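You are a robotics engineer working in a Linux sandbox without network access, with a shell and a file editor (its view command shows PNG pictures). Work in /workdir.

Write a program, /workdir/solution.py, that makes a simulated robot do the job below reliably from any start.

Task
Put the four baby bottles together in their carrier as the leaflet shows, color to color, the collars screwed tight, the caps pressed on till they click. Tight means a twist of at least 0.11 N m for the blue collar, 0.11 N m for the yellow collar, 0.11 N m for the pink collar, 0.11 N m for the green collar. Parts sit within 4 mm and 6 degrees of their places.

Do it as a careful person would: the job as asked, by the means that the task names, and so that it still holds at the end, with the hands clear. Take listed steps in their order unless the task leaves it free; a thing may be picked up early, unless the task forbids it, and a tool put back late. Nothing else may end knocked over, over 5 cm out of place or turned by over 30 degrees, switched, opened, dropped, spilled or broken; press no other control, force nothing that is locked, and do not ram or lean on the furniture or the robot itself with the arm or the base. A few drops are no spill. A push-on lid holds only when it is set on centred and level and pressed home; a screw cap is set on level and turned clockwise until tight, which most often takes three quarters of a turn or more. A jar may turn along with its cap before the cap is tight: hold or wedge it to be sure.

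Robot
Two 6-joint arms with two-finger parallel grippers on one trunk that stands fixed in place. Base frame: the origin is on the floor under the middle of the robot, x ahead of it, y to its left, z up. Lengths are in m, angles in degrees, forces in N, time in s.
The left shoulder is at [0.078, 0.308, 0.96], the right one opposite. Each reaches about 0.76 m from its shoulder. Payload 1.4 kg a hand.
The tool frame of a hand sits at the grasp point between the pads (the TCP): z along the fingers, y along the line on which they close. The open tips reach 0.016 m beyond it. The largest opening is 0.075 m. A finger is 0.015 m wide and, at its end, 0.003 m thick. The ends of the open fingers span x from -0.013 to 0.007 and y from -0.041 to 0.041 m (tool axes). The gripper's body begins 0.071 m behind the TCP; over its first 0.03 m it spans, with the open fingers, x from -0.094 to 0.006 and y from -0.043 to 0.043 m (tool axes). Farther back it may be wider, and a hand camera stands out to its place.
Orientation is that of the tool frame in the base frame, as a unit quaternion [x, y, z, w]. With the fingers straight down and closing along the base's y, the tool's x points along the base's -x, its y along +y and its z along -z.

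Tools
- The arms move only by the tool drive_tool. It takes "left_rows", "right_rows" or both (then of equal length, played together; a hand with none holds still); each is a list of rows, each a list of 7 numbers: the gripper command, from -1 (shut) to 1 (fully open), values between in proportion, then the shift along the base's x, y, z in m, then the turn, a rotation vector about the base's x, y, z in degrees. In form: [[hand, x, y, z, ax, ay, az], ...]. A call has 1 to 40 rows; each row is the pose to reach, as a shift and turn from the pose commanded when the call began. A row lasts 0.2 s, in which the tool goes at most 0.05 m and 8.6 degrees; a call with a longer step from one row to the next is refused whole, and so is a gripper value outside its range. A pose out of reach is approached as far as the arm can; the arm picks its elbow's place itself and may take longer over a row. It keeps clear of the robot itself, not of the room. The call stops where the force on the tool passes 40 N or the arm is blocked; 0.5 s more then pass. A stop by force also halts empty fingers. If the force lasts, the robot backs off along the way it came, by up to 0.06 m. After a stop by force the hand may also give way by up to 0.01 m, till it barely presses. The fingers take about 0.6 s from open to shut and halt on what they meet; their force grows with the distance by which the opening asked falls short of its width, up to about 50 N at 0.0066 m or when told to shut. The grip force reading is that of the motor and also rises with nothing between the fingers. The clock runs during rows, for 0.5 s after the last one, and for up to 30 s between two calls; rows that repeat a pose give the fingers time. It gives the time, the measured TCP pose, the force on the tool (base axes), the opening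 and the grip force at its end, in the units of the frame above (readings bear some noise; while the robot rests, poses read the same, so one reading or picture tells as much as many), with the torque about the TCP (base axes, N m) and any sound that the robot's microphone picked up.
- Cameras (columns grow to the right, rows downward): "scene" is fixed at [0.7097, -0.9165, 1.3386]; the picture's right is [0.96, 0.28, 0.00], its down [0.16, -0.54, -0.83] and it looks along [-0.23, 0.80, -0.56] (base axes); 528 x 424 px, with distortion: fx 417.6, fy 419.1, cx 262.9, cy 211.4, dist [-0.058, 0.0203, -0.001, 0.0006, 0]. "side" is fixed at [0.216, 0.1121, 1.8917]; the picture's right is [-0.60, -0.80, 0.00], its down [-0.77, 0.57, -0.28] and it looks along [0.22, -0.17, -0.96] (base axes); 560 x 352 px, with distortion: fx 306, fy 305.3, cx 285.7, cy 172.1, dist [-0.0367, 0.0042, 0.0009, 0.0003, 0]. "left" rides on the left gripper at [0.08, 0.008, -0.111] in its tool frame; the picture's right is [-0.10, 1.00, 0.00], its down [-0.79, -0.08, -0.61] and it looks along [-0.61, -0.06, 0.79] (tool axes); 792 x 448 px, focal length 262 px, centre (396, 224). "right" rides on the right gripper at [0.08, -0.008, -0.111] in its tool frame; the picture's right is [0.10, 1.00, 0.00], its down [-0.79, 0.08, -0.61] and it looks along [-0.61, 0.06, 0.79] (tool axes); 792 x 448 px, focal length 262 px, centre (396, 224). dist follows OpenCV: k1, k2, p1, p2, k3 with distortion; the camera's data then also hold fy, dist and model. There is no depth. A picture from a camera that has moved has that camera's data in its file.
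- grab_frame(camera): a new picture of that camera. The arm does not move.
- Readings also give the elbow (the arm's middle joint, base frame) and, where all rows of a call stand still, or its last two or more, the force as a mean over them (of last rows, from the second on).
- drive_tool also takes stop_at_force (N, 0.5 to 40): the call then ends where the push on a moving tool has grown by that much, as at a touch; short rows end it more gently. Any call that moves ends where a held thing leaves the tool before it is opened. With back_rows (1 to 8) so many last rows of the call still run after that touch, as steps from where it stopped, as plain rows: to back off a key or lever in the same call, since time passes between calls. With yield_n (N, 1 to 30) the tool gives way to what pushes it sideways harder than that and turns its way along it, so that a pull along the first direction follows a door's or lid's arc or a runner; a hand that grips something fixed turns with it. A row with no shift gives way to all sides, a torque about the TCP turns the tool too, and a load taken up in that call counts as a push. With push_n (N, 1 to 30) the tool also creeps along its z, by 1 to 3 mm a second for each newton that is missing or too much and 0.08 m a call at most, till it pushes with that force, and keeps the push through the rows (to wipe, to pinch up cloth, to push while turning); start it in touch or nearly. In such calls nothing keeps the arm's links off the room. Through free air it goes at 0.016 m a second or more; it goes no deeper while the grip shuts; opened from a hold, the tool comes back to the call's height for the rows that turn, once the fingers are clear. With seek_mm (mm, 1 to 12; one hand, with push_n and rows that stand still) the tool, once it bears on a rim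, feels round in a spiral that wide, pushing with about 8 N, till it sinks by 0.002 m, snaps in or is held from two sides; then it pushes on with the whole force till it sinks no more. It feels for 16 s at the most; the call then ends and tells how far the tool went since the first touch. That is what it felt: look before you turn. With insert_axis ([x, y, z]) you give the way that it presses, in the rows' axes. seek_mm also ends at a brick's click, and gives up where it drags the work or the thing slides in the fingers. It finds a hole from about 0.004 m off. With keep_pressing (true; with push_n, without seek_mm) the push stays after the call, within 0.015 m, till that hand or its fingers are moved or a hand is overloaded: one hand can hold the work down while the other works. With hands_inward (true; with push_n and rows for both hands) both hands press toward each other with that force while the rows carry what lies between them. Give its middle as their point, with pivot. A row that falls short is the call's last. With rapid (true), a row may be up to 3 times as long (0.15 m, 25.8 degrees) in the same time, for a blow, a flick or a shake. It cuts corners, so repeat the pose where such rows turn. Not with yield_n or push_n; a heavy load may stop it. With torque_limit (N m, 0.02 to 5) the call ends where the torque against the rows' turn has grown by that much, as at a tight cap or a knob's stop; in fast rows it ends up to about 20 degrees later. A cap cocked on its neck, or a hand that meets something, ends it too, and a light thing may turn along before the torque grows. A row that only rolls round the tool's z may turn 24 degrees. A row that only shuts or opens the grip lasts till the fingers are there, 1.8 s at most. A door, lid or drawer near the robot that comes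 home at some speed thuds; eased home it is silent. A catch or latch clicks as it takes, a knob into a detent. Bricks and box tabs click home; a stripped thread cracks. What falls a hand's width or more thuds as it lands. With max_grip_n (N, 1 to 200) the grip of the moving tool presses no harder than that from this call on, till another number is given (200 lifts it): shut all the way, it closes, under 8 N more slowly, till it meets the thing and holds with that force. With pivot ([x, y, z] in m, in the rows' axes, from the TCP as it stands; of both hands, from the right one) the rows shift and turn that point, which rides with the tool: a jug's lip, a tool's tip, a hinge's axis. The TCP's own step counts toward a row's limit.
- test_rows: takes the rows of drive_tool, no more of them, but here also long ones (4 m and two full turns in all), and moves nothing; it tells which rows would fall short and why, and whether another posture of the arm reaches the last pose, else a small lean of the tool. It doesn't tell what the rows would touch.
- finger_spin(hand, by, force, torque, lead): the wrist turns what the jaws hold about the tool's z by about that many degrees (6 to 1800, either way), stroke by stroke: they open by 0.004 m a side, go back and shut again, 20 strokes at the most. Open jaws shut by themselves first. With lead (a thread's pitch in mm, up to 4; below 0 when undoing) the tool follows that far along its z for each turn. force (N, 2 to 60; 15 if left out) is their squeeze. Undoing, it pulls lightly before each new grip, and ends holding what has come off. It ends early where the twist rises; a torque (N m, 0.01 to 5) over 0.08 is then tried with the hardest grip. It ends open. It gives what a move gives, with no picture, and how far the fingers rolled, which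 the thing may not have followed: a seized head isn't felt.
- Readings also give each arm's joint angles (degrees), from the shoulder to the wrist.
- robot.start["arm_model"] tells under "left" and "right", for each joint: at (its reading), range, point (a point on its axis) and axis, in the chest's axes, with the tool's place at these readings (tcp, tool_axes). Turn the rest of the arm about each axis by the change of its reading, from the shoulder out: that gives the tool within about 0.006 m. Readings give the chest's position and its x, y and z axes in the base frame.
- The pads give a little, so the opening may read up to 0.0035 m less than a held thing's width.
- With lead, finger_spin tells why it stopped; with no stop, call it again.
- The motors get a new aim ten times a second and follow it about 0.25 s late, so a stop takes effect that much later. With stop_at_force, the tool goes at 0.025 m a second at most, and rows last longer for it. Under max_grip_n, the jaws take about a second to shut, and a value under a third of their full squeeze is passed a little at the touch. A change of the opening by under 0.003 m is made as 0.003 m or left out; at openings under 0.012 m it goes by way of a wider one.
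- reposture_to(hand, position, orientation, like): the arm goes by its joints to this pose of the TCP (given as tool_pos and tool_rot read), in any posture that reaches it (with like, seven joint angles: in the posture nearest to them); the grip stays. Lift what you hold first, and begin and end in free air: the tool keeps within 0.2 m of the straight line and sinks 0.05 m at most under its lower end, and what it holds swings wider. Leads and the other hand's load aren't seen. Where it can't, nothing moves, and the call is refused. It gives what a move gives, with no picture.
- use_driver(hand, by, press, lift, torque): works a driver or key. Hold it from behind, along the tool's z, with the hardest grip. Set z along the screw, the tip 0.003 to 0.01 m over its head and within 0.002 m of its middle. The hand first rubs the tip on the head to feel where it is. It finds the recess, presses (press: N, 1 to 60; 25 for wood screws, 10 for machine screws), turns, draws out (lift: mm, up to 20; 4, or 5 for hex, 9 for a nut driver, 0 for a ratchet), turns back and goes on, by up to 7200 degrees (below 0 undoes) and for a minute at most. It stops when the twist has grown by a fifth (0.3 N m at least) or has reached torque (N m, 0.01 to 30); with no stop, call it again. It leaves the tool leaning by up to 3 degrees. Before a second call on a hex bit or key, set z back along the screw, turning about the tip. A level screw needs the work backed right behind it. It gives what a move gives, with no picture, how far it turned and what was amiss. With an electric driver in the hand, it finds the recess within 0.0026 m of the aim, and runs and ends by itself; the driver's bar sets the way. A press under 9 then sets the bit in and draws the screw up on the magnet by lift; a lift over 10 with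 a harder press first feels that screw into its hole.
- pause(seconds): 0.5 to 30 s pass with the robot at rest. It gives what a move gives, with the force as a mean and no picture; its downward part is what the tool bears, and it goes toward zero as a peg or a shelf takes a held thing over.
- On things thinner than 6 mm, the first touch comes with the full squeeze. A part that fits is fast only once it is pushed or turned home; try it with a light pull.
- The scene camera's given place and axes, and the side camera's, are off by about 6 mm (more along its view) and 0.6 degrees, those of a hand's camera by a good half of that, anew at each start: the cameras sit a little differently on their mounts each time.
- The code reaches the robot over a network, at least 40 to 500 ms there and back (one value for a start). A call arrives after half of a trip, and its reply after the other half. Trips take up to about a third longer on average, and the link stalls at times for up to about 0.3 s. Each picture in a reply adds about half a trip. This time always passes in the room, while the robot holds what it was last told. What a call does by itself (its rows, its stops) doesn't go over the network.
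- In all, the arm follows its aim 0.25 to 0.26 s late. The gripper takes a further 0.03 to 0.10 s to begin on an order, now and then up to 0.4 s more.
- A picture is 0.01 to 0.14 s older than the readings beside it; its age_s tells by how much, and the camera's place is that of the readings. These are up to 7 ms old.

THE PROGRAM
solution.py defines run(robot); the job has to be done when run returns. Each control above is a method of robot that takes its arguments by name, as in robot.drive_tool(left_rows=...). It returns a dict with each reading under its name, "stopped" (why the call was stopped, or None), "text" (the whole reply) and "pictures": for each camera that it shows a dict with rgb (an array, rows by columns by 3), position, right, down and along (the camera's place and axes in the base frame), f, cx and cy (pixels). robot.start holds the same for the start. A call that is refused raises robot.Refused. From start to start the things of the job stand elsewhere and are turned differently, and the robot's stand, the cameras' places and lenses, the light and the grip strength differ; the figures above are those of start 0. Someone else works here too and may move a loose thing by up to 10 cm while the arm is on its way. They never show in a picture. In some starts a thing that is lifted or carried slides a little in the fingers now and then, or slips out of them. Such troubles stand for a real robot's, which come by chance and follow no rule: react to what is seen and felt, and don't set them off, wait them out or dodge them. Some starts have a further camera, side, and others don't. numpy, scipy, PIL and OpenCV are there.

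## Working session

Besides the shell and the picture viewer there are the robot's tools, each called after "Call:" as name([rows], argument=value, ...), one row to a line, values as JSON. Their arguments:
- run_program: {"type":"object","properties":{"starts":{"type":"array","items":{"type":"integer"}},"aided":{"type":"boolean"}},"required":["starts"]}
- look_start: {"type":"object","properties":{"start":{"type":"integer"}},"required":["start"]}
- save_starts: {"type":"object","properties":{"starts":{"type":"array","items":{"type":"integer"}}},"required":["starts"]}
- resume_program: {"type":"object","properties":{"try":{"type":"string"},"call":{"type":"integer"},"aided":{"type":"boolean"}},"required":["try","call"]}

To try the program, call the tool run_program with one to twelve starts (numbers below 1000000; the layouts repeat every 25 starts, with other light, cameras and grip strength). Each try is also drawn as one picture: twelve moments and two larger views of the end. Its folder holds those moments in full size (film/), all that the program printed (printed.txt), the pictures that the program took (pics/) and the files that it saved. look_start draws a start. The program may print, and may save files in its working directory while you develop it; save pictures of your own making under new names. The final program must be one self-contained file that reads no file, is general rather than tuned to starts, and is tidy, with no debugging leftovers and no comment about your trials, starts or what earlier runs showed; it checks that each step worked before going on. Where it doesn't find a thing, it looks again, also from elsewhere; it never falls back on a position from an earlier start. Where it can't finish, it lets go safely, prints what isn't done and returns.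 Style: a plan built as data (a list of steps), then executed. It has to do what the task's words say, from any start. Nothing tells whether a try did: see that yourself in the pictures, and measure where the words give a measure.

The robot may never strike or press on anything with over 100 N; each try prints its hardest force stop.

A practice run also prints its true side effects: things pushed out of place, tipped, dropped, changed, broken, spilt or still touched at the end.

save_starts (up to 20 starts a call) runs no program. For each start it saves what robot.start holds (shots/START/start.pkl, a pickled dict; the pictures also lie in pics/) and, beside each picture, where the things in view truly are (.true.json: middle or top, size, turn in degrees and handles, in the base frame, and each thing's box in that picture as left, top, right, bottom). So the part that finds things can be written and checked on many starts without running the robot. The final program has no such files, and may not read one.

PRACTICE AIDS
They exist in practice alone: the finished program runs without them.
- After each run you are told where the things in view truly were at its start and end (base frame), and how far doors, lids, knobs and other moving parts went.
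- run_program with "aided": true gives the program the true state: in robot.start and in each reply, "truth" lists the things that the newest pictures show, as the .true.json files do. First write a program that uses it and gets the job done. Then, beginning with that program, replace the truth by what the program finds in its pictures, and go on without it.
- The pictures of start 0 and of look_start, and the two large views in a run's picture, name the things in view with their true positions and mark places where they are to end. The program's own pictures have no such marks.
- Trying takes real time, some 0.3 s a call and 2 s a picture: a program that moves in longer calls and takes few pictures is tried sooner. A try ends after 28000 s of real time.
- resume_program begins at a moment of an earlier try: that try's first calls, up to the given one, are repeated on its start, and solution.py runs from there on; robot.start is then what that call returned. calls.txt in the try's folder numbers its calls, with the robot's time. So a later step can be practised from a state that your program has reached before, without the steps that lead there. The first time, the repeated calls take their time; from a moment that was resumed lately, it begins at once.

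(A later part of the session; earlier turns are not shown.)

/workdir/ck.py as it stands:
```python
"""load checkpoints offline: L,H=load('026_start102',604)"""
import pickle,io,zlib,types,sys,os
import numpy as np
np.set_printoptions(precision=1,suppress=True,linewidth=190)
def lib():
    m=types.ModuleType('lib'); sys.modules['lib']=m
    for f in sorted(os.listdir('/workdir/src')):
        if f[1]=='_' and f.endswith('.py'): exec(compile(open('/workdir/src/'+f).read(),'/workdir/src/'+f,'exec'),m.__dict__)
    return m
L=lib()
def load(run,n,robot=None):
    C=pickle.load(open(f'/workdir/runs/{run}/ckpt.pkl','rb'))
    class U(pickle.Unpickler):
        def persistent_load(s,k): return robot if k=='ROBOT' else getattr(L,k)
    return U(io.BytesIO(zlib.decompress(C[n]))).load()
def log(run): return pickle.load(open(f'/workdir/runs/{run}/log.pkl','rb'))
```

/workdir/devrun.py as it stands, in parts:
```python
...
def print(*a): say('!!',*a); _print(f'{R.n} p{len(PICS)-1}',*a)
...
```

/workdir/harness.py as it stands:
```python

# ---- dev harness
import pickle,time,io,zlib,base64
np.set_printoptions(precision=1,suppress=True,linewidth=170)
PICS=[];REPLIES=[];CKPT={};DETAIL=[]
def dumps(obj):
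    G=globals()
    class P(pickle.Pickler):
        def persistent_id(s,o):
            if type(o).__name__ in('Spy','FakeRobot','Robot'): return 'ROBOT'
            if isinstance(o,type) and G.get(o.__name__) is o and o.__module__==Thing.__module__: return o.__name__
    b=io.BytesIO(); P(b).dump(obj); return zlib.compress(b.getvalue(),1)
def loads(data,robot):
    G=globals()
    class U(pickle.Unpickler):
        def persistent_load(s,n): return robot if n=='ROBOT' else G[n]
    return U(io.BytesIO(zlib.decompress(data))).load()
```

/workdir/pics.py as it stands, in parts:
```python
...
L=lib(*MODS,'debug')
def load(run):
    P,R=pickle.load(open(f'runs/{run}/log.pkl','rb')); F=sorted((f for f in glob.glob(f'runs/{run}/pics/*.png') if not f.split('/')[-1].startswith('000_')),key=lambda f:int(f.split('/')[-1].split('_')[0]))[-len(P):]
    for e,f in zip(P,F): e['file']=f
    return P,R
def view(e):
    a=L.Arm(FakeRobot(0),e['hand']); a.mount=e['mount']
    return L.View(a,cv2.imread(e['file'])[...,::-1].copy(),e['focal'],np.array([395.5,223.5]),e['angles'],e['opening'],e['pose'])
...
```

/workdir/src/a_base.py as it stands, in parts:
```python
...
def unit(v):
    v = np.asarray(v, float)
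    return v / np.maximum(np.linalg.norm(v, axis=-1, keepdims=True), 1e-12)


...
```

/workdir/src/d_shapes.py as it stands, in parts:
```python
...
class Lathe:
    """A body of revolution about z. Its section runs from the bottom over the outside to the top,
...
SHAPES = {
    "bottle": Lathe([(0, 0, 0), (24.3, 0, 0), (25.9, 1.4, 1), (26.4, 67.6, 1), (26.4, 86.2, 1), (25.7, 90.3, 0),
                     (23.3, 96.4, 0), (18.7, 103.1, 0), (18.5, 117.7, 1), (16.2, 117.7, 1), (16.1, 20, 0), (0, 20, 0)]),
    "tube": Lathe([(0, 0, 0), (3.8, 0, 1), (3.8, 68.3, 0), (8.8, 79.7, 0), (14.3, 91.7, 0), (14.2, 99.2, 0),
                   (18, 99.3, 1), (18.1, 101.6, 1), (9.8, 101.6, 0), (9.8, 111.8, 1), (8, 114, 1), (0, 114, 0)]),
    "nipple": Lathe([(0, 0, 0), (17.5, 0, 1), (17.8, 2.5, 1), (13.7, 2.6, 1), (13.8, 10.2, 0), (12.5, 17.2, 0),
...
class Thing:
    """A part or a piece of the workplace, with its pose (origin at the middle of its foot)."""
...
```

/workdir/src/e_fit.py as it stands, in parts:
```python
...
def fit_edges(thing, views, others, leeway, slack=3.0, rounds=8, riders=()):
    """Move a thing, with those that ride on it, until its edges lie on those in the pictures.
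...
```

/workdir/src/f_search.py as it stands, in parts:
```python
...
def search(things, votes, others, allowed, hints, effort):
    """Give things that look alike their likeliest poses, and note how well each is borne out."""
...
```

```bash
cd /workdir && export OMP_NUM_THREADS=1 && cat > t47.py <<'E'
import re,glob,collections,numpy as np
for run in sorted(glob.glob('runs/02[68]_start*')):
    on=False; out=''
    for l in open(run+'/detail.txt'):
        if 'CKPT' in l:
            on='screw' in l
            if on: out+='\n   '+l.split()[-1][:2]+': '
        if not on: continue
        m=re.search(r'shut (\S+) f(\S+)',l)
        if m: out+=f'| '; 
        m=re.search(r'bear \[(.*?)\] F\[(.*?)\] Mz(\S+) d\[(.*?)\]',l)
        if m:
            f=float(m[1].split()[2]); d=np.array(m[4].split(),float)
            out+=('*' if f<-25 else '^' if f>-1 else '')+f'{-d[2]:.0f}/{np.hypot(*d[:2]):.0f} '
    print(run,out)
E
python t47.py | cut -c1-260
```

```text
runs/026_start102 
   bl: | 10/5 10/5 11/4 10/4 11/4 11/5 12/5 12/6 ^7/3 | 6/4 6/2 6/3 7/4 ^2/1 | 5/3 6/6 7/5 ^3/2 | 6/5 6/4 *9/8 *10/9 *10/11 ^1/3 
   ye: | 5/4 6/1 6/2 5/3 6/3 6/3 6/4 7/5 ^2/2 | 5/4 6/2 6/1 7/3 ^4/2 | 4/4 5/1 6/3 ^2/0 | 4/3 4/1 *13/6 *13/7 *13/9 ^4/3 
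   pi: | 2/3 2/2 3/1 3/1 2/1 3/1 3/2 3/3 ^1/2 | 2/3 3/2 3/1 4/3 ^2/1 | 4/4 5/1 6/4 ^2/2 | 3/3 3/1 *8/7 *8/5 *9/3 ^4/1 
   gr: | 2/3 3/1 3/2 3/3 3/3 
   gr: | -14/18 -14/11 -14/6 -14/2 -17/3 
   gr: 
   gr: 
   gr: 
   gr: 
runs/026_start111 
   bl: | 6/3 6/1 6/1 6/2 6/3 6/3 7/3 7/3 ^4/1 | 4/3 5/2 5/1 6/2 ^3/3 | 6/2 6/0 7/1 ^4/2 | 5/2 5/0 *8/7 *8/7 *9/5 ^4/1 
   ye: | 2/3 3/2 3/1 3/1 3/1 3/1 4/2 4/3 ^2/1 | 3/3 3/1 4/1 5/3 ^3/1 | 3/2 4/1 5/4 ^2/3 | 5/4 4/1 *6/5 *6/6 *9/9 ^1/2 
   pi: | 3/2 4/1 4/1 5/0 5/1 6/1 6/2 6/3 ^4/2 | 3/2 4/1 5/3 ^2/1 | 3/2 4/1 5/3 ^2/3 | 2/2 *8/7 *6/8 *6/8 ^2/5 
   gr: | 1/3 1/0 1/0 2/0 2/1 2/1 3/3 3/4 ^0/1 | 4/3 5/1 6/1 7/3 ^4/2 | 3/3 4/1 5/3 ^3/2 | 4/3 4/1 *6/4 *6/5 *7/7 ^2/3 
runs/028_start112 
   bl: | 1/2 1/0 2/0 2/0 2/0 2/1 3/2 3/2 ^2/1 | 2/3 3/2 4/2 4/3 ^3/1 | 2/4 5/3 7/3 ^5/2 | 3/4 6/2 *7/8 *7/7 *7/6 ^5/2 
   ye: | 5/4 6/1 6/1 6/1 6/1 7/2 7/2 7/2 ^6/2 | 3/5 3/2 4/3 4/4 ^2/3 | 3/4 5/1 6/4 ^4/3 | 3/4 6/1 *7/5 *7/5 *7/4 ^4/3 
   pi: | 7/3 11/2 11/3 11/3 11/4 16/6 16/5 16/5 ^11/3 | 4/3 4/0 4/3 5/4 ^3/2 | 5/2 6/3 7/4 ^5/1 | 6/2 6/4 *8/4 *8/6 *10/8 ^4/2 | 5/2 *14/6 *10/3 *10/3 ^6/0 
   gr: | 4/2 8/1 12/2 11/6 14/12 14/13 13/11 13/11 ^10/12 | 3/2 4/4 4/16 5/16 ^0/12 | 5/6 12/10 13/12 ^5/13 | 8/9 10/9 *15/16 *15/16 *16/16 *16/15 ^7/15 | 6/5 *11/12 *8/16 *8/17 *8/16 *10/16 *16/16 *16/15 ^10/15 | 60/48 *86/54 *86/38 *82/38 *87/24 *88/26 *85/4
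runs/028_start113 
   bl: | 3/2 4/1 4/1 4/1 4/1 4/2 5/2 5/3 ^1/3 | 4/3 4/2 5/2 6/5 ^2/3 | 4/2 5/2 6/4 ^3/3 | 5/3 6/3 *10/3 *11/4 *11/6 ^5/3 
   ye: | 6/2 7/1 7/2 8/1 8/2 8/3 8/4 9/4 ^4/2 | 4/3 4/1 5/3 6/5 ^1/2 | 4/2 5/2 6/6 ^1/3 | 4/3 6/4 *10/6 *10/7 *12/8 ^5/2 
   pi: | 3/3 3/2 4/3 4/3 4/2 4/3 4/4 4/4 ^2/2 | 3/3 3/2 3/2 4/4 ^2/3 | 3/4 4/1 5/4 ^3/2 | 3/3 5/2 *6/7 *6/6 *7/6 ^3/3 
   gr: | 3/2 3/1 3/1 4/1 4/1 4/1 4/2 5/4 ^2/2 | 2/3 3/2 3/4 4/3 ^2/2 | 2/2 3/3 4/3 ^2/3 | 2/2 3/1 *6/3 *6/3 *7/4 ^4/3 
runs/028_start114 
runs/028_start115 
   bl: | 2/3 3/2 3/2 3/2 3/1 3/1 4/2 4/3 ^2/1 | 3/2 4/0 5/0 6/2 ^3/0 | 3/1 5/1 6/2 ^4/1 | 2/1 7/1 *8/5 *8/4 *8/2 ^6/1 
   ye: | 4/4 8/2 9/1 9/1 9/1 10/2 10/2 10/4 ^6/2 | 4/3 4/2 4/1 5/3 ^1/2 | 4/3 5/1 6/3 ^3/3 | 4/5 4/1 *6/3 *6/4 *8/6 ^0/3 
   pi: | 5/3 6/2 6/2 7/2 7/2 7/2 8/3 8/3 ^6/1 | 4/4 4/2 4/1 5/4 ^2/2 | 3/4 6/2 7/4 ^4/2 | 5/4 6/3 *9/6 *9/7 *9/8 ^3/3 
   gr: | 7/5 8/4 9/3 9/3 9/3 10/4 10/5 10/6 ^6/4 | 6/5 7/4 8/1 9/5 ^6/2 | 4/4 6/1 7/4 ^3/2 | 4/4 5/1 *10/5 *10/7 *10/8 ^4/1 
runs/028_start117 
   bl: | 3/3 4/3 4/3 4/3 4/4 5/4 5/4 5/4 ^3/2 | 2/3 3/2 3/2 4/4 ^3/1 | 2/3 3/2 4/4 ^2/2 | 2/2 3/1 *6/6 *6/7 *6/6 ^4/3 
   ye: | 5/4 5/1 6/2 6/2 6/3 6/4 7/4 7/6 ^5/4 | 2/3 2/1 3/3 4/4 ^1/2 | 2/3 3/1 4/4 ^3/1 | 2/3 2/1 *9/6 *9/5 *9/5 ^7/1 
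   pi: | 4/4 5/3 5/3 6/2 6/2 6/2 7/3 7/4 ^1/2 | 3/3 3/3 4/1 5/3 ^-1/3 | 4/3 4/1 5/3 ^0/1 | 3/2 4/3 *6/4 *8/5 *8/6 ^1/1 
   gr: | 4/3 4/2 4/2 5/3 5/3 5/3 5/3 6/4 ^3/3 | 4/3 4/2 5/1 6/4 ^1/3 | 3/3 5/2 6/4 ^3/3 | 3/3 7/3 *8/7 *9/7 *10/8 ^4/5 
runs/028_start118 
   bl: | 3/3 5/1 5/0 6/1 6/0 7/1 7/3 7/3 ^5/2 | 2/2 2/1 3/2 4/4 ^2/2 | 3/3 4/1 5/3 ^3/1 | 2/3 6/1 *7/4 *7/4 *8/6 ^4/2 
   ye: | 5/3 4/0 4/2 5/2 5/2 6/1 6/1 6/2 ^5/3 | 3/3 3/2 4/4 5/5 ^3/3 | 2/3 4/2 5/5 ^2/3 | 2/2 3/2 *8/3 *8/3 *8/4 ^4/2 
   pi: | 3/3 3/2 3/3 4/3 3/3 4/3 4/3 5/3 ^4/2 | 2/4 2/0 3/2 4/3 ^1/1 | 2/3 2/2 4/3 ^2/2 | 2/3 2/1 *5/6 *5/4 *6/3 ^3/2 
   gr: | 2/2 1/3 1/3 2/3 2/2 2/2 3/1 4/3 ^1/0 | 3/4 2/4 4/4 ^2/2 | 2/3 3/2 4/2 ^2/0 | 2/2 *7/4 *5/5 *5/5 ^4/2 
runs/028_start119 
   bl: | 6/4 7/2 6/1 7/2 7/2 7/3 8/6 8/5 ^2/2 | 6/4 6/1 6/2 8/3 ^2/3 | 6/3 7/1 8/2 ^4/3 | 5/3 5/2 *11/7 *12/6 *13/6 ^5/1 
   ye: | 3/3 6/2 6/1 6/1 6/2 6/3 7/5 7/4 ^3/1 | 1/2 1/1 2/2 3/2 ^1/1 | 3/2 4/1 5/1 ^3/1 | 2/3 5/3 *7/6 *8/7 *10/9 ^2/2 
   pi: | 2/1 2/1 2/1 2/0 3/0 3/1 3/1 4/0 ^1/2 | 2/3 2/1 2/1 4/2 ^2/1 | 3/3 3/0 5/2 ^3/1 | 2/3 3/2 *3/4 *5/4 *7/3 *7/3 ^2/2 
runs/028_start120 
   bl: | 3/2 4/1 4/1 4/1 4/2 4/2 5/3 5/4 ^1/3 | 4/3 5/3 5/3 6/3 ^2/3 | 4/3 7/3 8/4 ^4/3 | 6/5 7/2 *11/8 *11/9 *11/11 ^5/3 
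   ye: | 8/4 8/2 9/1 9/1 9/2 9/4 10/5 10/6 ^7/4 | 4/3 6/2 6/1 7/3 ^4/3 | 5/4 5/1 6/3 ^3/2 | 4/3 5/3 *8/6 *8/7 *8/9 ^2/2 
   pi: | 5/3 6/0 6/1 7/2 7/4 7/4 7/5 8/5 ^4/2 | 3/3 4/1 5/2 6/4 ^3/2 | 4/3 8/2 9/5 ^6/2 | 4/3 4/2 *7/3 *7/4 *9/7 ^1/2 
   gr: | 0/3 1/2 1/2 2/2 2/2 2/2 3/2 2/3 ^1/1 | 3/1 4/1 5/1 5/2 ^2/2 | 2/2 6/1 7/2 ^4/1 | 2/0 2/1 *3/5 *4/4 *4/3 ^2/2 
```

```bash
cd /workdir && export OMP_NUM_THREADS=1 && grep -h "##" runs/02[68]_start*/detail.txt | sed 's/^[0-9]* t[0-9]* p[0-9-]* *//' | sed 's/[0-9.]\+/N/g' | sort | uniq -c | sort -rn | cut -c1-220; grep -n "thud" runs/02[68]_start*/detail.txt | cut -c1-200; awk '$1>=690' runs/028_start113/detail.txt | grep -v "sight [a-z]* bottle" | cut -c1-150 | head -60
```

```text
     27 ## heard: snap
      5 ## left hand out of reach, approached as far as the arm can: row N (row N: the arm would meet the robot's body; short by N m and N degrees)
      2 ## stopped in row N (left hand): the held thing left the tool; the commanded pose is now the measured one
      1 ## the right forearm leant on something, up to N N
      1 ## heard: thud, thud, thud
      1 ## heard: thud | stopped in row N (left hand): the held thing left the tool; the commanded pose is now the measured one
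runs/028_start112/detail.txt:328:506 t978 p126    ## heard: thud, thud, thud
runs/028_start118/detail.txt:136:297 t519 p103    ## heard: thud | stopped in row 8 (left hand): the held thing left the tool; the commanded pose is now the measured one
690 t1407 p169    hold pink cap s0.71 n70 p0.93 d[ 0.3 -0.2 -0.6] a0.4
692 t1410 p170    hold pink cap s0.69 n72 p0.95 d[ 0.9 -0.1 -1.3] a0.2
695 t1415 p170    slid miss[3.6 2.2 4.9] F[0.6 0.6 4.3]
698 t1418 p171    sits pink cap True s0.72 n101 miss[-0.8  0.8 -2.1] a0.8
698 t1418 p171 CKPT press cap pink
703 t1430 p172    slid miss[-0.3  0.4 -0.4] F[ 1.8 -2.1  0.5]
704 t1432 p172    ## heard: snap
704 t1432 p172    bear [ -0.  -0. -22.] F[-0.6 -0.1 19.5] Mz-0.02 d[ 0.4  0.7 -6.9]
705 t1434 p172    bear [-0. -0. -0.] F[-1.   1.5 -1.4] Mz0.05 d[-1.9  1.3 -3.6]
707 t1436 p173    sits pink cap True s0.73 n112 miss[0.7 1.4 0.8] a4.1
707 t1436 p173 CKPT put cap green
707 t1436 p173   take green cap right cost0.2 w46 lean30 at[ 453.3 -347.1  774. ] tilt0 lane[ 0.  0. 48.] open62
710 t1442 p174    sight green cap s0.77 n98 p0.98 d[ 1.6  0.4 -1.8] a0.2
713 t1448 p174    slid miss[-0.3  0.5 -0.2] F[ 0.4 -1.   2.5]
714 t1450 p174    shut 44.2 f10.0 z779.1
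716 t1452 p175    hold green cap s0.68 n71 p0.93 d[-2.2  0.3  3.4] a2.0
716 t1452 p175   lay green cap at[310.7 172.8 872. ]
718 t1458 p176    hold green cap s0.66 n72 p0.91 d[ 0.4 -0.  -1.7] a2.1
720 t1461 p177    hold green cap s0.69 n75 p0.91 d[ 1.3 -0.1 -1.6] a0.3
723 t1466 p177    slid miss[-0.1  1.6  1.4] F[-0.4 -0.2  2.6]
726 t1470 p178    sits green cap True s0.75 n99 miss[ 1.4 -0.9 -3.6] a0.5
726 t1470 p178 CKPT press cap green
731 t1482 p179    slid miss[-1.2 -0.6 -0.7] F[-0.1 -0.3  0.5]
732 t1484 p179    ## heard: snap
732 t1484 p179    bear [ -0.  -0. -22.] F[ 0.   0.4 18.6] Mz0.02 d[-1.  -0.8 -5.9]
733 t1486 p179    bear [-0. -0. -0.] F[ 1.1 -0.4  0.1] Mz0.01 d[-2.   0.6 -3.5]
735 t1488 p180    sits green cap True s0.73 n112 miss[1.  1.  0.7] a3.1
735 t1488 p180 CKPT inspect bottles 
741 t1498 p183    sight white carrier s0.61 n3712 p0.76 d[ 0.2 -2.  -1.2] a0.4 T[ 0.3 -1.1 -0.1] tilt 0/0 MULTI
741 t1498 p183    sits blue bottle True s0.84 n171 miss[-0.5  0.9  0. ] a1.2 T[-0.1 -1.5 -0. ] tilt 1/0
741 t1498 p183    sits blue cap True s0.69 n136 miss[ 0.1  0.1 -1.3] a0.9 T[-0.3 -1.2 -1.4] tilt 1/0
741 t1498 p183    sight white carrier s0.61 n3712 p0.74 d[-0.   0.1 -0.1] a0.5 T[ 0.3 -1.  -0.3] tilt 0/0 MULTI
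741 t1498 p183    sits yellow bottle True s0.80 n197 miss[ 0.6 -0.1  0. ] a0.8 T[-0.7 -1.5 -0.3] tilt 1/0
741 t1498 p183    sits yellow cap True s0.70 n267 miss[ 0.   0.2 -0.7] a0.8
741 t1498 p183    sight white carrier s0.61 n3712 p0.72 d[-0.1 -0.1 -0.1] a0.5 T[ 0.2 -1.1 -0.3] tilt 1/0 MULTI
741 t1498 p183    sits pink bottle True s0.76 n242 miss[ 0.2  1.1 -0.2] a0.8 T[ 0.  -1.7 -0.7] tilt 0/0
741 t1498 p183    sits pink cap True s0.66 n277 miss[ 0.2  0.3 -0.3] a1.1
741 t1498 p183    sight white carrier s0.61 n3719 p0.73 d[-0.1 -0.   0.1] a0.5 T[ 0.1 -1.1 -0.3] tilt 1/0 MULTI
741 t1498 p183    sits green bottle True s0.71 n278 miss[ 1.3  2.  -0.2] a0.4 T[-0.6 -0.3 -0.7] tilt 0/0
741 t1498 p183    sits green cap True s0.60 n260 miss[-0.1  0.9 -0.7] a1.0
741 t1498 p183 CLEAR
742 t1506 p183 !! All four bottles are put together.
```

```bash
cd /workdir && export OMP_NUM_THREADS=1 && for s in 113 115 117 118 120; do echo == $s; grep -B3 "heard: snap" runs/028_start$s/detail.txt | grep -v "sight\|hold\|^--" | cut -c1-110 | awk '{printf "%s ; ", $0} /snap/{print ""}' | sed 's/  */ /g'; done; python - <<'E'
from ck import *
P,R=log('028_start117')
for n,name,k,o in R:
    if 'snap' in (o.get('heard') or ''):
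        key=[x for x in k if 'rows' in x][0]; print(n,np.round(k[key],4).tolist(), o[key[:-5]+'_gripper_width'],o[key[:-5]+'_ft_force'])
E
```

```text
== 113
643 t1322 p157 CKPT press cap blue ; 647 t1328 p158 slid miss[-0.1 -1.4 1. ] F[0.9 1. 0.5] ; 648 t1330 p158 ## heard: snap ; 
669 t1365 p164 CKPT press cap yellow ; 675 t1378 p165 slid miss[ 0.2 1.7 -0.8] F[ 3.6 -3.8 0.5] ; 676 t1380 p165 ## heard: snap ; 
698 t1418 p171 CKPT press cap pink ; 703 t1430 p172 slid miss[-0.3 0.4 -0.4] F[ 1.8 -2.1 0.5] ; 704 t1432 p172 ## heard: snap ; 
726 t1470 p178 CKPT press cap green ; 731 t1482 p179 slid miss[-1.2 -0.6 -0.7] F[-0.1 -0.3 0.5] ; 732 t1484 p179 ## heard: snap ; 
== 115
708 t1688 p167 slid miss[-0.1 0.7 0.1] F[2.2 1.8 4.3] ; 709 t1690 p167 ## heard: snap ; 
729 t1727 p173 CKPT press cap yellow ; 735 t1742 p174 slid miss[-0.7 1.2 1.5] F[ 2.7 -2.3 1.5] ; 736 t1745 p174 ## heard: snap ; 
758 t1792 p180 CKPT press cap pink ; 763 t1806 p181 slid miss[-1.3 0.1 -0.7] F[ 4.5 -2.3 1.3] ; 764 t1808 p181 ## heard: snap ; 
795 t1876 p188 CKPT press cap green ; 801 t1892 p189 slid miss[0.1 0.4 0.6] F[ 6.2 -1.7 4.2] ; 802 t1895 p189 ## heard: snap ; 
== 117
726 t1433 p190 CKPT press cap blue ; 731 t1444 p191 slid miss[-0.2 -0.2 -1.5] F[-0.1 0.1 1. ] ; 732 t1447 p191 ## heard: snap ; 
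750 t1478 p196 slid miss[1.8 1.5 0.4] F[1.2 0.9 3.1] ; 751 t1480 p196 ## heard: snap ; 
771 t1515 p202 CKPT press cap pink ; 776 t1522 p203 slid miss[ 0.5 -1.1 -1.4] F[3.6 4.2 1.5] ; 777 t1525 p203 ## heard: snap ; 
797 t1554 p209 CKPT press cap green ; 802 t1562 p210 slid miss[ 0.5 -1.4 0.7] F[2.7 2. 1.3] ; 803 t1564 p210 ## heard: snap ; 
== 118
735 t1407 p193 CKPT press cap blue ; 740 t1414 p194 slid miss[ 1.5 -1.1 1.7] F[-0.6 -0.9 2. ] ; 741 t1416 p194 ## heard: snap ; 
763 t1448 p200 CKPT press cap yellow ; 768 t1458 p201 slid miss[ 0.4 -0.3 -0.6] F[-0.1 0.5 1.9] ; 769 t1460 p201 ## heard: snap ; 
791 t1495 p207 CKPT press cap pink ; 797 t1508 p208 slid miss[ 1.9 -0.1 3. ] F[-1. -0.6 1.3] ; 798 t1510 p208 ## heard: snap ; 
820 t1543 p214 CKPT press cap green ; 826 t1556 p215 slid miss[-0.2 0. 0.4] F[ 2.3 -2.4 1.2] ; 827 t1558 p215 ## heard: snap ; 
== 120
666 t1344 p163 CKPT press cap yellow ; 672 t1358 p164 slid miss[1.2 2. 0.6] F[ 2.4 -3.2 1.2] ; 673 t1360 p164 ## heard: snap ; 
694 t1395 p170 CKPT press cap pink ; 700 t1408 p171 slid miss[-0.8 0.9 1.3] F[ 4.1 -7. 2.6] ; 701 t1410 p171 ## heard: snap ; 
722 t1444 p177 CKPT press cap green ; 727 t1451 p178 slid miss[0.2 0.8 2.9] F[1.3 3.5 1.3] ; 728 t1454 p178 ## heard: snap ; 
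751 t1494 p184 CKPT press cap blue ; 757 t1507 p185 slid miss[ 0.4 -0.1 -1.6] F[0.7 0.2 2.5] ; 758 t1509 p185 ## heard: snap ; 
732 [[-0.7333, 0.0032, -0.0012, -0.0062, -0.3659, -0.1216, -0.1402], [-0.7333, 0.0036, -0.0015, -0.0116, -0.1968, 0.138, -0.141], [-0.7333, 0.0039, -0.0017, -0.017, -0.0277, 0.3975, -0.1417], [-0.7333, 0.0042, -0.0019, -0.0224, 0.1415, 0.657, -0.1425], [-0.7333, 0.0043, -0.002, -0.0278, 0.3107, 0.9165, -0.1433], [-0.7333, 0.0044, -0.002, -0.0327, 0.463, 1.15, -0.1441], [-0.7333, 0.0044, -0.002, -0.0327, 0.463, 1.15, -0.1441], [-0.7333, 0.0044, -0.002, -0.0327, 0.463, 1.15, -0.1441]] 0.01 [-0.9, -0.3, 19.4]
751 [[-1.0, 0.0022, 0.0017, 0.0089, 0.3083, -0.5505, 0.0986], [-1.0, 0.0022, 0.0017, 0.0089, 0.3083, -0.5505, 0.0986], [0.6533, 0.0022, 0.0017, 0.0089, 0.3083, -0.5505, 0.0986]] 0.0624 [-1.9, -3.4, -0.8]
777 [[-0.7333, -0.0039, -0.002, -0.0227, -2.7452, 1.9975, 0.7709], [-0.7333, -0.0056, -0.0036, -0.0321, -3.7072, 2.9579, 0.7869], [-0.7333, -0.0075, -0.0054, -0.0413, -4.6692, 3.9183, 0.8024], [-0.7333, -0.0095, -0.0074, -0.0505, -5.6313, 4.8787, 0.8173], [-0.7333, -0.0117, -0.0095, -0.0596, -6.5933, 5.839, 0.8317], [-0.7333, -0.0138, -0.0116, -0.0676, -7.4592, 6.7032, 0.8442], [-0.7333, -0.0138, -0.0116, -0.0676, -7.4592, 6.7032, 0.8442], [-0.7333, -0.0138, -0.0116, -0.0676, -7.4592, 6.7032, 0.8442]] 0.0092 [0.4, 0.7, 19.3]
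803 [[-0.7333, -0.0059, 0.0017, -0.0204, -1.6141, 2.9355, 0.1429], [-0.7333, -0.008, 0.0004, -0.0287, -2.3238, 3.9973, 0.1478], [-0.7333, -0.0102, -0.0011, -0.037, -3.0335, 5.059, 0.1519], [-0.7333, -0.0126, -0.0026, -0.0452, -3.7432, 6.1208, 0.1552], [-0.7333, -0.0152, -0.0043, -0.0533, -4.453, 7.1825, 0.1578], [-0.7333, -0.0177, -0.0059, -0.0605, -5.0918, 8.138, 0.1596], [-0.7333, -0.0177, -0.0059, -0.0605, -5.0918, 8.138, 0.1596], [-0.7333, -0.0177, -0.0059, -0.0605, -5.0918, 8.138, 0.1596]] 0.0105 [0.8, 0.1, 21.3]
```

```bash
cd /workdir && export OMP_NUM_THREADS=1 && cat dev.py build.py ed.py && cat > t48.py <<'E'
from pics import *
import collections
D=collections.defaultdict(list)
for run in sorted(glob.glob('runs/02[68]_start*')):
    P,R=load(run[5:])
    for e in P:
        for f in e['fits']:
            k,c,_=f['thing']
            if k not in('nipple','cap','collar') or f['support']<.4: continue
            th=L.Thing(k,c,f['pose'])
            cand=[t for t in e['truth'] if k in t['name'].split()[-1] and (c not in L.COLOURS or c in t['name'])]
            if not cand: continue
            t=min(cand,key=lambda t:np.linalg.norm(th.middle-t['centre']))
            if np.linalg.norm(th.middle-t['centre'])<.008: D[k].append((e,f,np.array(t['centre'])))
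for k,scales in (('nipple',(1,1.01,1.02,1.03)),('cap',(1,.99,.98)),('collar',(1,.993,.986))):
    base=L.SHAPES[k]; sec=np.c_[base.corners*1e3,base.shows]; items=D[k][::2 if k=='nipple' else 1]; V=[view(e) for e,_,_ in items]
    for s in scales:
        L.SHAPES[k]=L.Lathe(sec*[s,1,1]); out={True:[],False:[]}
        for (e,f,c),v in zip(items,V):
            th=L.Thing(k,f['thing'][1],f['pose'])
            for _ in range(3 if f['held'] else 1):
                fit=L.fit_edges(th,[v],[],[.003]*3+[.05]*3 if f['held'] else [.0025,.0025,.001,.005,.005,.05],3,9); th.pose=fit.pose
            ray=L.unit(th.middle-v.eye); out[f['held']].append(((th.middle-c)@ray*1e3,fit.support,(th.middle-c)[2]*1e3))
        print(k,s,*[f"{'held' if h else 'free'} ray {np.mean(o,0)[0]:.1f}+-{np.std(o,0)[0]:.1f} z {np.mean(o,0)[2]:.1f} sup {np.mean(o,0)[1]:.3f};" for h,o in out.items()])
    L.SHAPES[k]=base
E
python t48.py
```

```text
"""offline helpers"""
import pickle,glob,types,sys,time,json
import numpy as np
np.set_printoptions(precision=2,suppress=True,linewidth=190)
def lib(*extra):
    m=types.ModuleType('lib'); sys.modules['lib']=m
    for f in extra: exec(compile(open('/workdir/src/'+f+'.py').read(),'/workdir/src/'+f+'.py','exec'),m.__dict__)
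    return m
class FakeRobot:
    def __init__(s,k=0): s.start=pickle.load(open(f'/workdir/shots/{k%25}/start.pkl','rb'))
def load_views(L,path,k=0):
    log=pickle.load(open(path,'rb')); r=FakeRobot(k); A=[L.Arm(r,n) for n in('left','right')]; V=[]; last={}
    for e in log:
        a=A[e['hand']=='right']
        rgb=e['rgb'] if e['rgb'].ndim==3 else L.cv2.imdecode(e['rgb'],1)
        if 'angles' not in e:
            d=e['reading']-last.get(a.name,a.solve(L.tool_pose((0.25,0.42*a.side,0.98),15*a.side))[0]); last[a.name]=e['reading']
            e['angles']=e['reading']+L.gravity_sag(a.root,e['reading'])-L.JOINT_LASH*np.clip(d/.002,-1,1)
        v=L.View(a,rgb,261.6,np.array([395.5,223.5]),e['angles'],e['opening'],a.camera_at(e['angles'])); v.cache['e']=e; V.append(v)
    return A,V
def calibrated(L,run,k,n=28):
    import os
    A,V=load_views(L,f'runs/{run}/log.pkl',k); f=f'runs/{run}/cal.pkl'
    if not os.path.exists(f):
        X=L.calibrate(A,V[:n]); pickle.dump(([(a.offset,a.mount,a.root) for a in A],[v.pose for v in V[:n]],X,dict(L.DEBUG)),open(f,'wb'))
    c,P,X,D=pickle.load(open(f,'rb')); L.DEBUG.update(D)
    for a,o in zip(A,c): a.offset,a.mount,a.root=o
    for i,v in enumerate(V): v.pose=P[i] if i<n else v.arm.camera_at(v.angles)
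    return A,V,X
def crop(v,c,half,zoom=4):
    import cv2
    u=v.project(np.array([c]))[0]; r=int(half*v.focal/((c-v.eye)@v.pose[:3,2]))
    o=u-r; M=np.array([[zoom,0,-o[0]*zoom],[0,zoom,-o[1]*zoom]])
    return M,2*r*zoom

DEV=['011_start16','011_start21']+[f'012_start{k}' for k in range(100,112)]
def layout(p): return int(p.split('start')[1])%25
def true_things(L,k):
    from truth import truth
    out=[]
    for t in truth(k):
        n=t['name']; kind=[x for x in('carrier','tube','nipple','collar','cap','bottle') if x in n][0]
        col=n.split()[0] if n.split()[0] in('blue','yellow','pink','green') else {'carrier':'white','tube':'teal','nipple':'beige'}[kind]
        th=L.Thing(kind,col); th.pose=L.shift(*t['centre'])@L.turn(2,t['yaw']*L.DEG)@L.shift(*-th.shape.middle)
        if kind=='carrier': th.pose[2,3]=.74
        th.t=t; out.append(th)
    return out
def near_views(L,V,th,n=8):
    s=[]
    for v in V:
        P=L.apply(th.pose,th.shape.surface(.015)[0]); s.append(L.in_sight(v,P).mean()**2/np.linalg.norm(v.eye-th.middle))
    return [V[i] for i in np.argsort(s)[::-1][:n] if s[i]>0]
def top(L,V,T,z,lo,hi,s,step=10,grid=True):
    import cv2
    a,b=np.meshgrid(np.arange(lo[0],hi[0],1/s),np.arange(lo[1],hi[1],1/s)); P=L.apply(T,np.stack([a,b,0*a+z],-1).reshape(-1,3)/1000); acc=0;W=1e-9
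    for v in V:
        u=v.project(P).reshape(a.shape+(2,)); m=L.sample(1-L.own_hand_mask(v,4),u)*(u>2).all(-1)*(u<[789,445]).all(-1); d=np.linalg.norm(P-v.eye,axis=1)
        w=np.float32(m*(((v.eye[2]-P[:,2])/d)**2/d**4).reshape(a.shape))[...,None]; acc=acc+w*L.sample(v.rgb,u); W=W+w
    im=(acc/W)[...,::-1].astype(np.uint8).copy(); o=im.copy()
    if not grid: return im
    for x in range(-800,900,step):
        cv2.line(o,(int((x-lo[0])*s),0),(int((x-lo[0])*s),9999),(0,255,255),1); cv2.line(o,(0,int((x-lo[1])*s)),(9999,int((x-lo[1])*s)),(0,255,255),1)
    im=cv2.addWeighted(im,.85,o,.15,0)
    for x in range(-800,900,step*2):
        cv2.putText(im,str(x),(int((x-lo[0])*s),10),0,.35,(0,0,255),1); cv2.putText(im,str(x),(0,int((x-lo[1])*s)),0,.35,(0,0,255),1)
    return im
def things(L,p): return [L.Thing(*x) for x in pickle.load(open(f'runs/{p}/things.pkl','rb'))]
"""build.py final | dev[:EXPFILE] [RUN CALL] [NAME=VALUE...]"""
import sys,base64,pickle,os
MODS=[m[:-3] for m in sorted(os.listdir('src')) if m[1]=='_' and m.endswith('.py')]
if __name__=='__main__':
    s=''.join(open(f'src/{m}.py').read() for m in MODS)
    args=[a for a in sys.argv[1:] if '=' not in a]
    if args[0]!='final':
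        s+=open('harness.py').read()
        if len(args)>1:
            C=pickle.load(open(f'runs/{args[1]}/ckpt.pkl','rb')); n=int(args[2])
            s+='\nRESUME=(%d,base64.b64decode(%r))\n'%(n,base64.b64encode(C[n]))
        else: s+='\nRESUME=None\n'
        s+=open('devrun.py').read()
        if ':' in args[0]: s+=open(args[0].split(':')[1]+'.py').read()
        s+=''.join(a+'\n' for a in sys.argv[1:] if '=' in a)
    open('solution.py','w').write(s)
def sub(f,a,b,n=1):
    s=open(f'src/{f}.py').read(); assert s.count(a)>=1,(f,a); assert n==0 or s.count(a)==n,(f,a,s.count(a)); open(f'src/{f}.py','w').write(s.replace(a,b))
def between(f,a,b,new):
    s=open(f'src/{f}.py').read(); i=s.index(a); j=s.index(b,i) if b else len(s); open(f'src/{f}.py','w').write(s[:i]+new+s[j:])
nipple 1 held ray -2.0+-1.7 z 0.9 sup 0.651; free ray -1.2+-0.9 z 0.8 sup 0.641;
nipple 1.01 held ray -1.0+-1.7 z 0.2 sup 0.653; free ray -0.6+-0.9 z 0.4 sup 0.650;
nipple 1.02 held ray 0.0+-1.7 z -0.5 sup 0.655; free ray 0.1+-0.8 z -0.1 sup 0.652;
nipple 1.03 held ray 1.1+-1.6 z -1.3 sup 0.656; free ray 0.7+-0.8 z -0.6 sup 0.646;
cap 1 held ray 2.0+-1.4 z -2.2 sup 0.727; free ray 0.7+-0.8 z -0.8 sup 0.789;
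cap 0.99 held ray 1.0+-1.4 z -1.6 sup 0.740; free ray -0.4+-0.8 z 0.0 sup 0.776;
cap 0.98 held ray 0.1+-1.4 z -1.0 sup 0.749; free ray -1.4+-0.8 z 0.8 sup 0.749;
collar 1 held ray 1.3+-1.3 z -1.3 sup 0.611; free ray 0.2+-0.9 z 0.1 sup 0.642;
collar 0.993 held ray 0.4+-1.3 z -0.7 sup 0.606; free ray -0.6+-0.9 z 0.7 sup 0.639;
collar 0.986 held ray -0.5+-1.3 z -0.0 sup 0.604; free ray -1.3+-0.8 z 1.3 sup 0.633;
```

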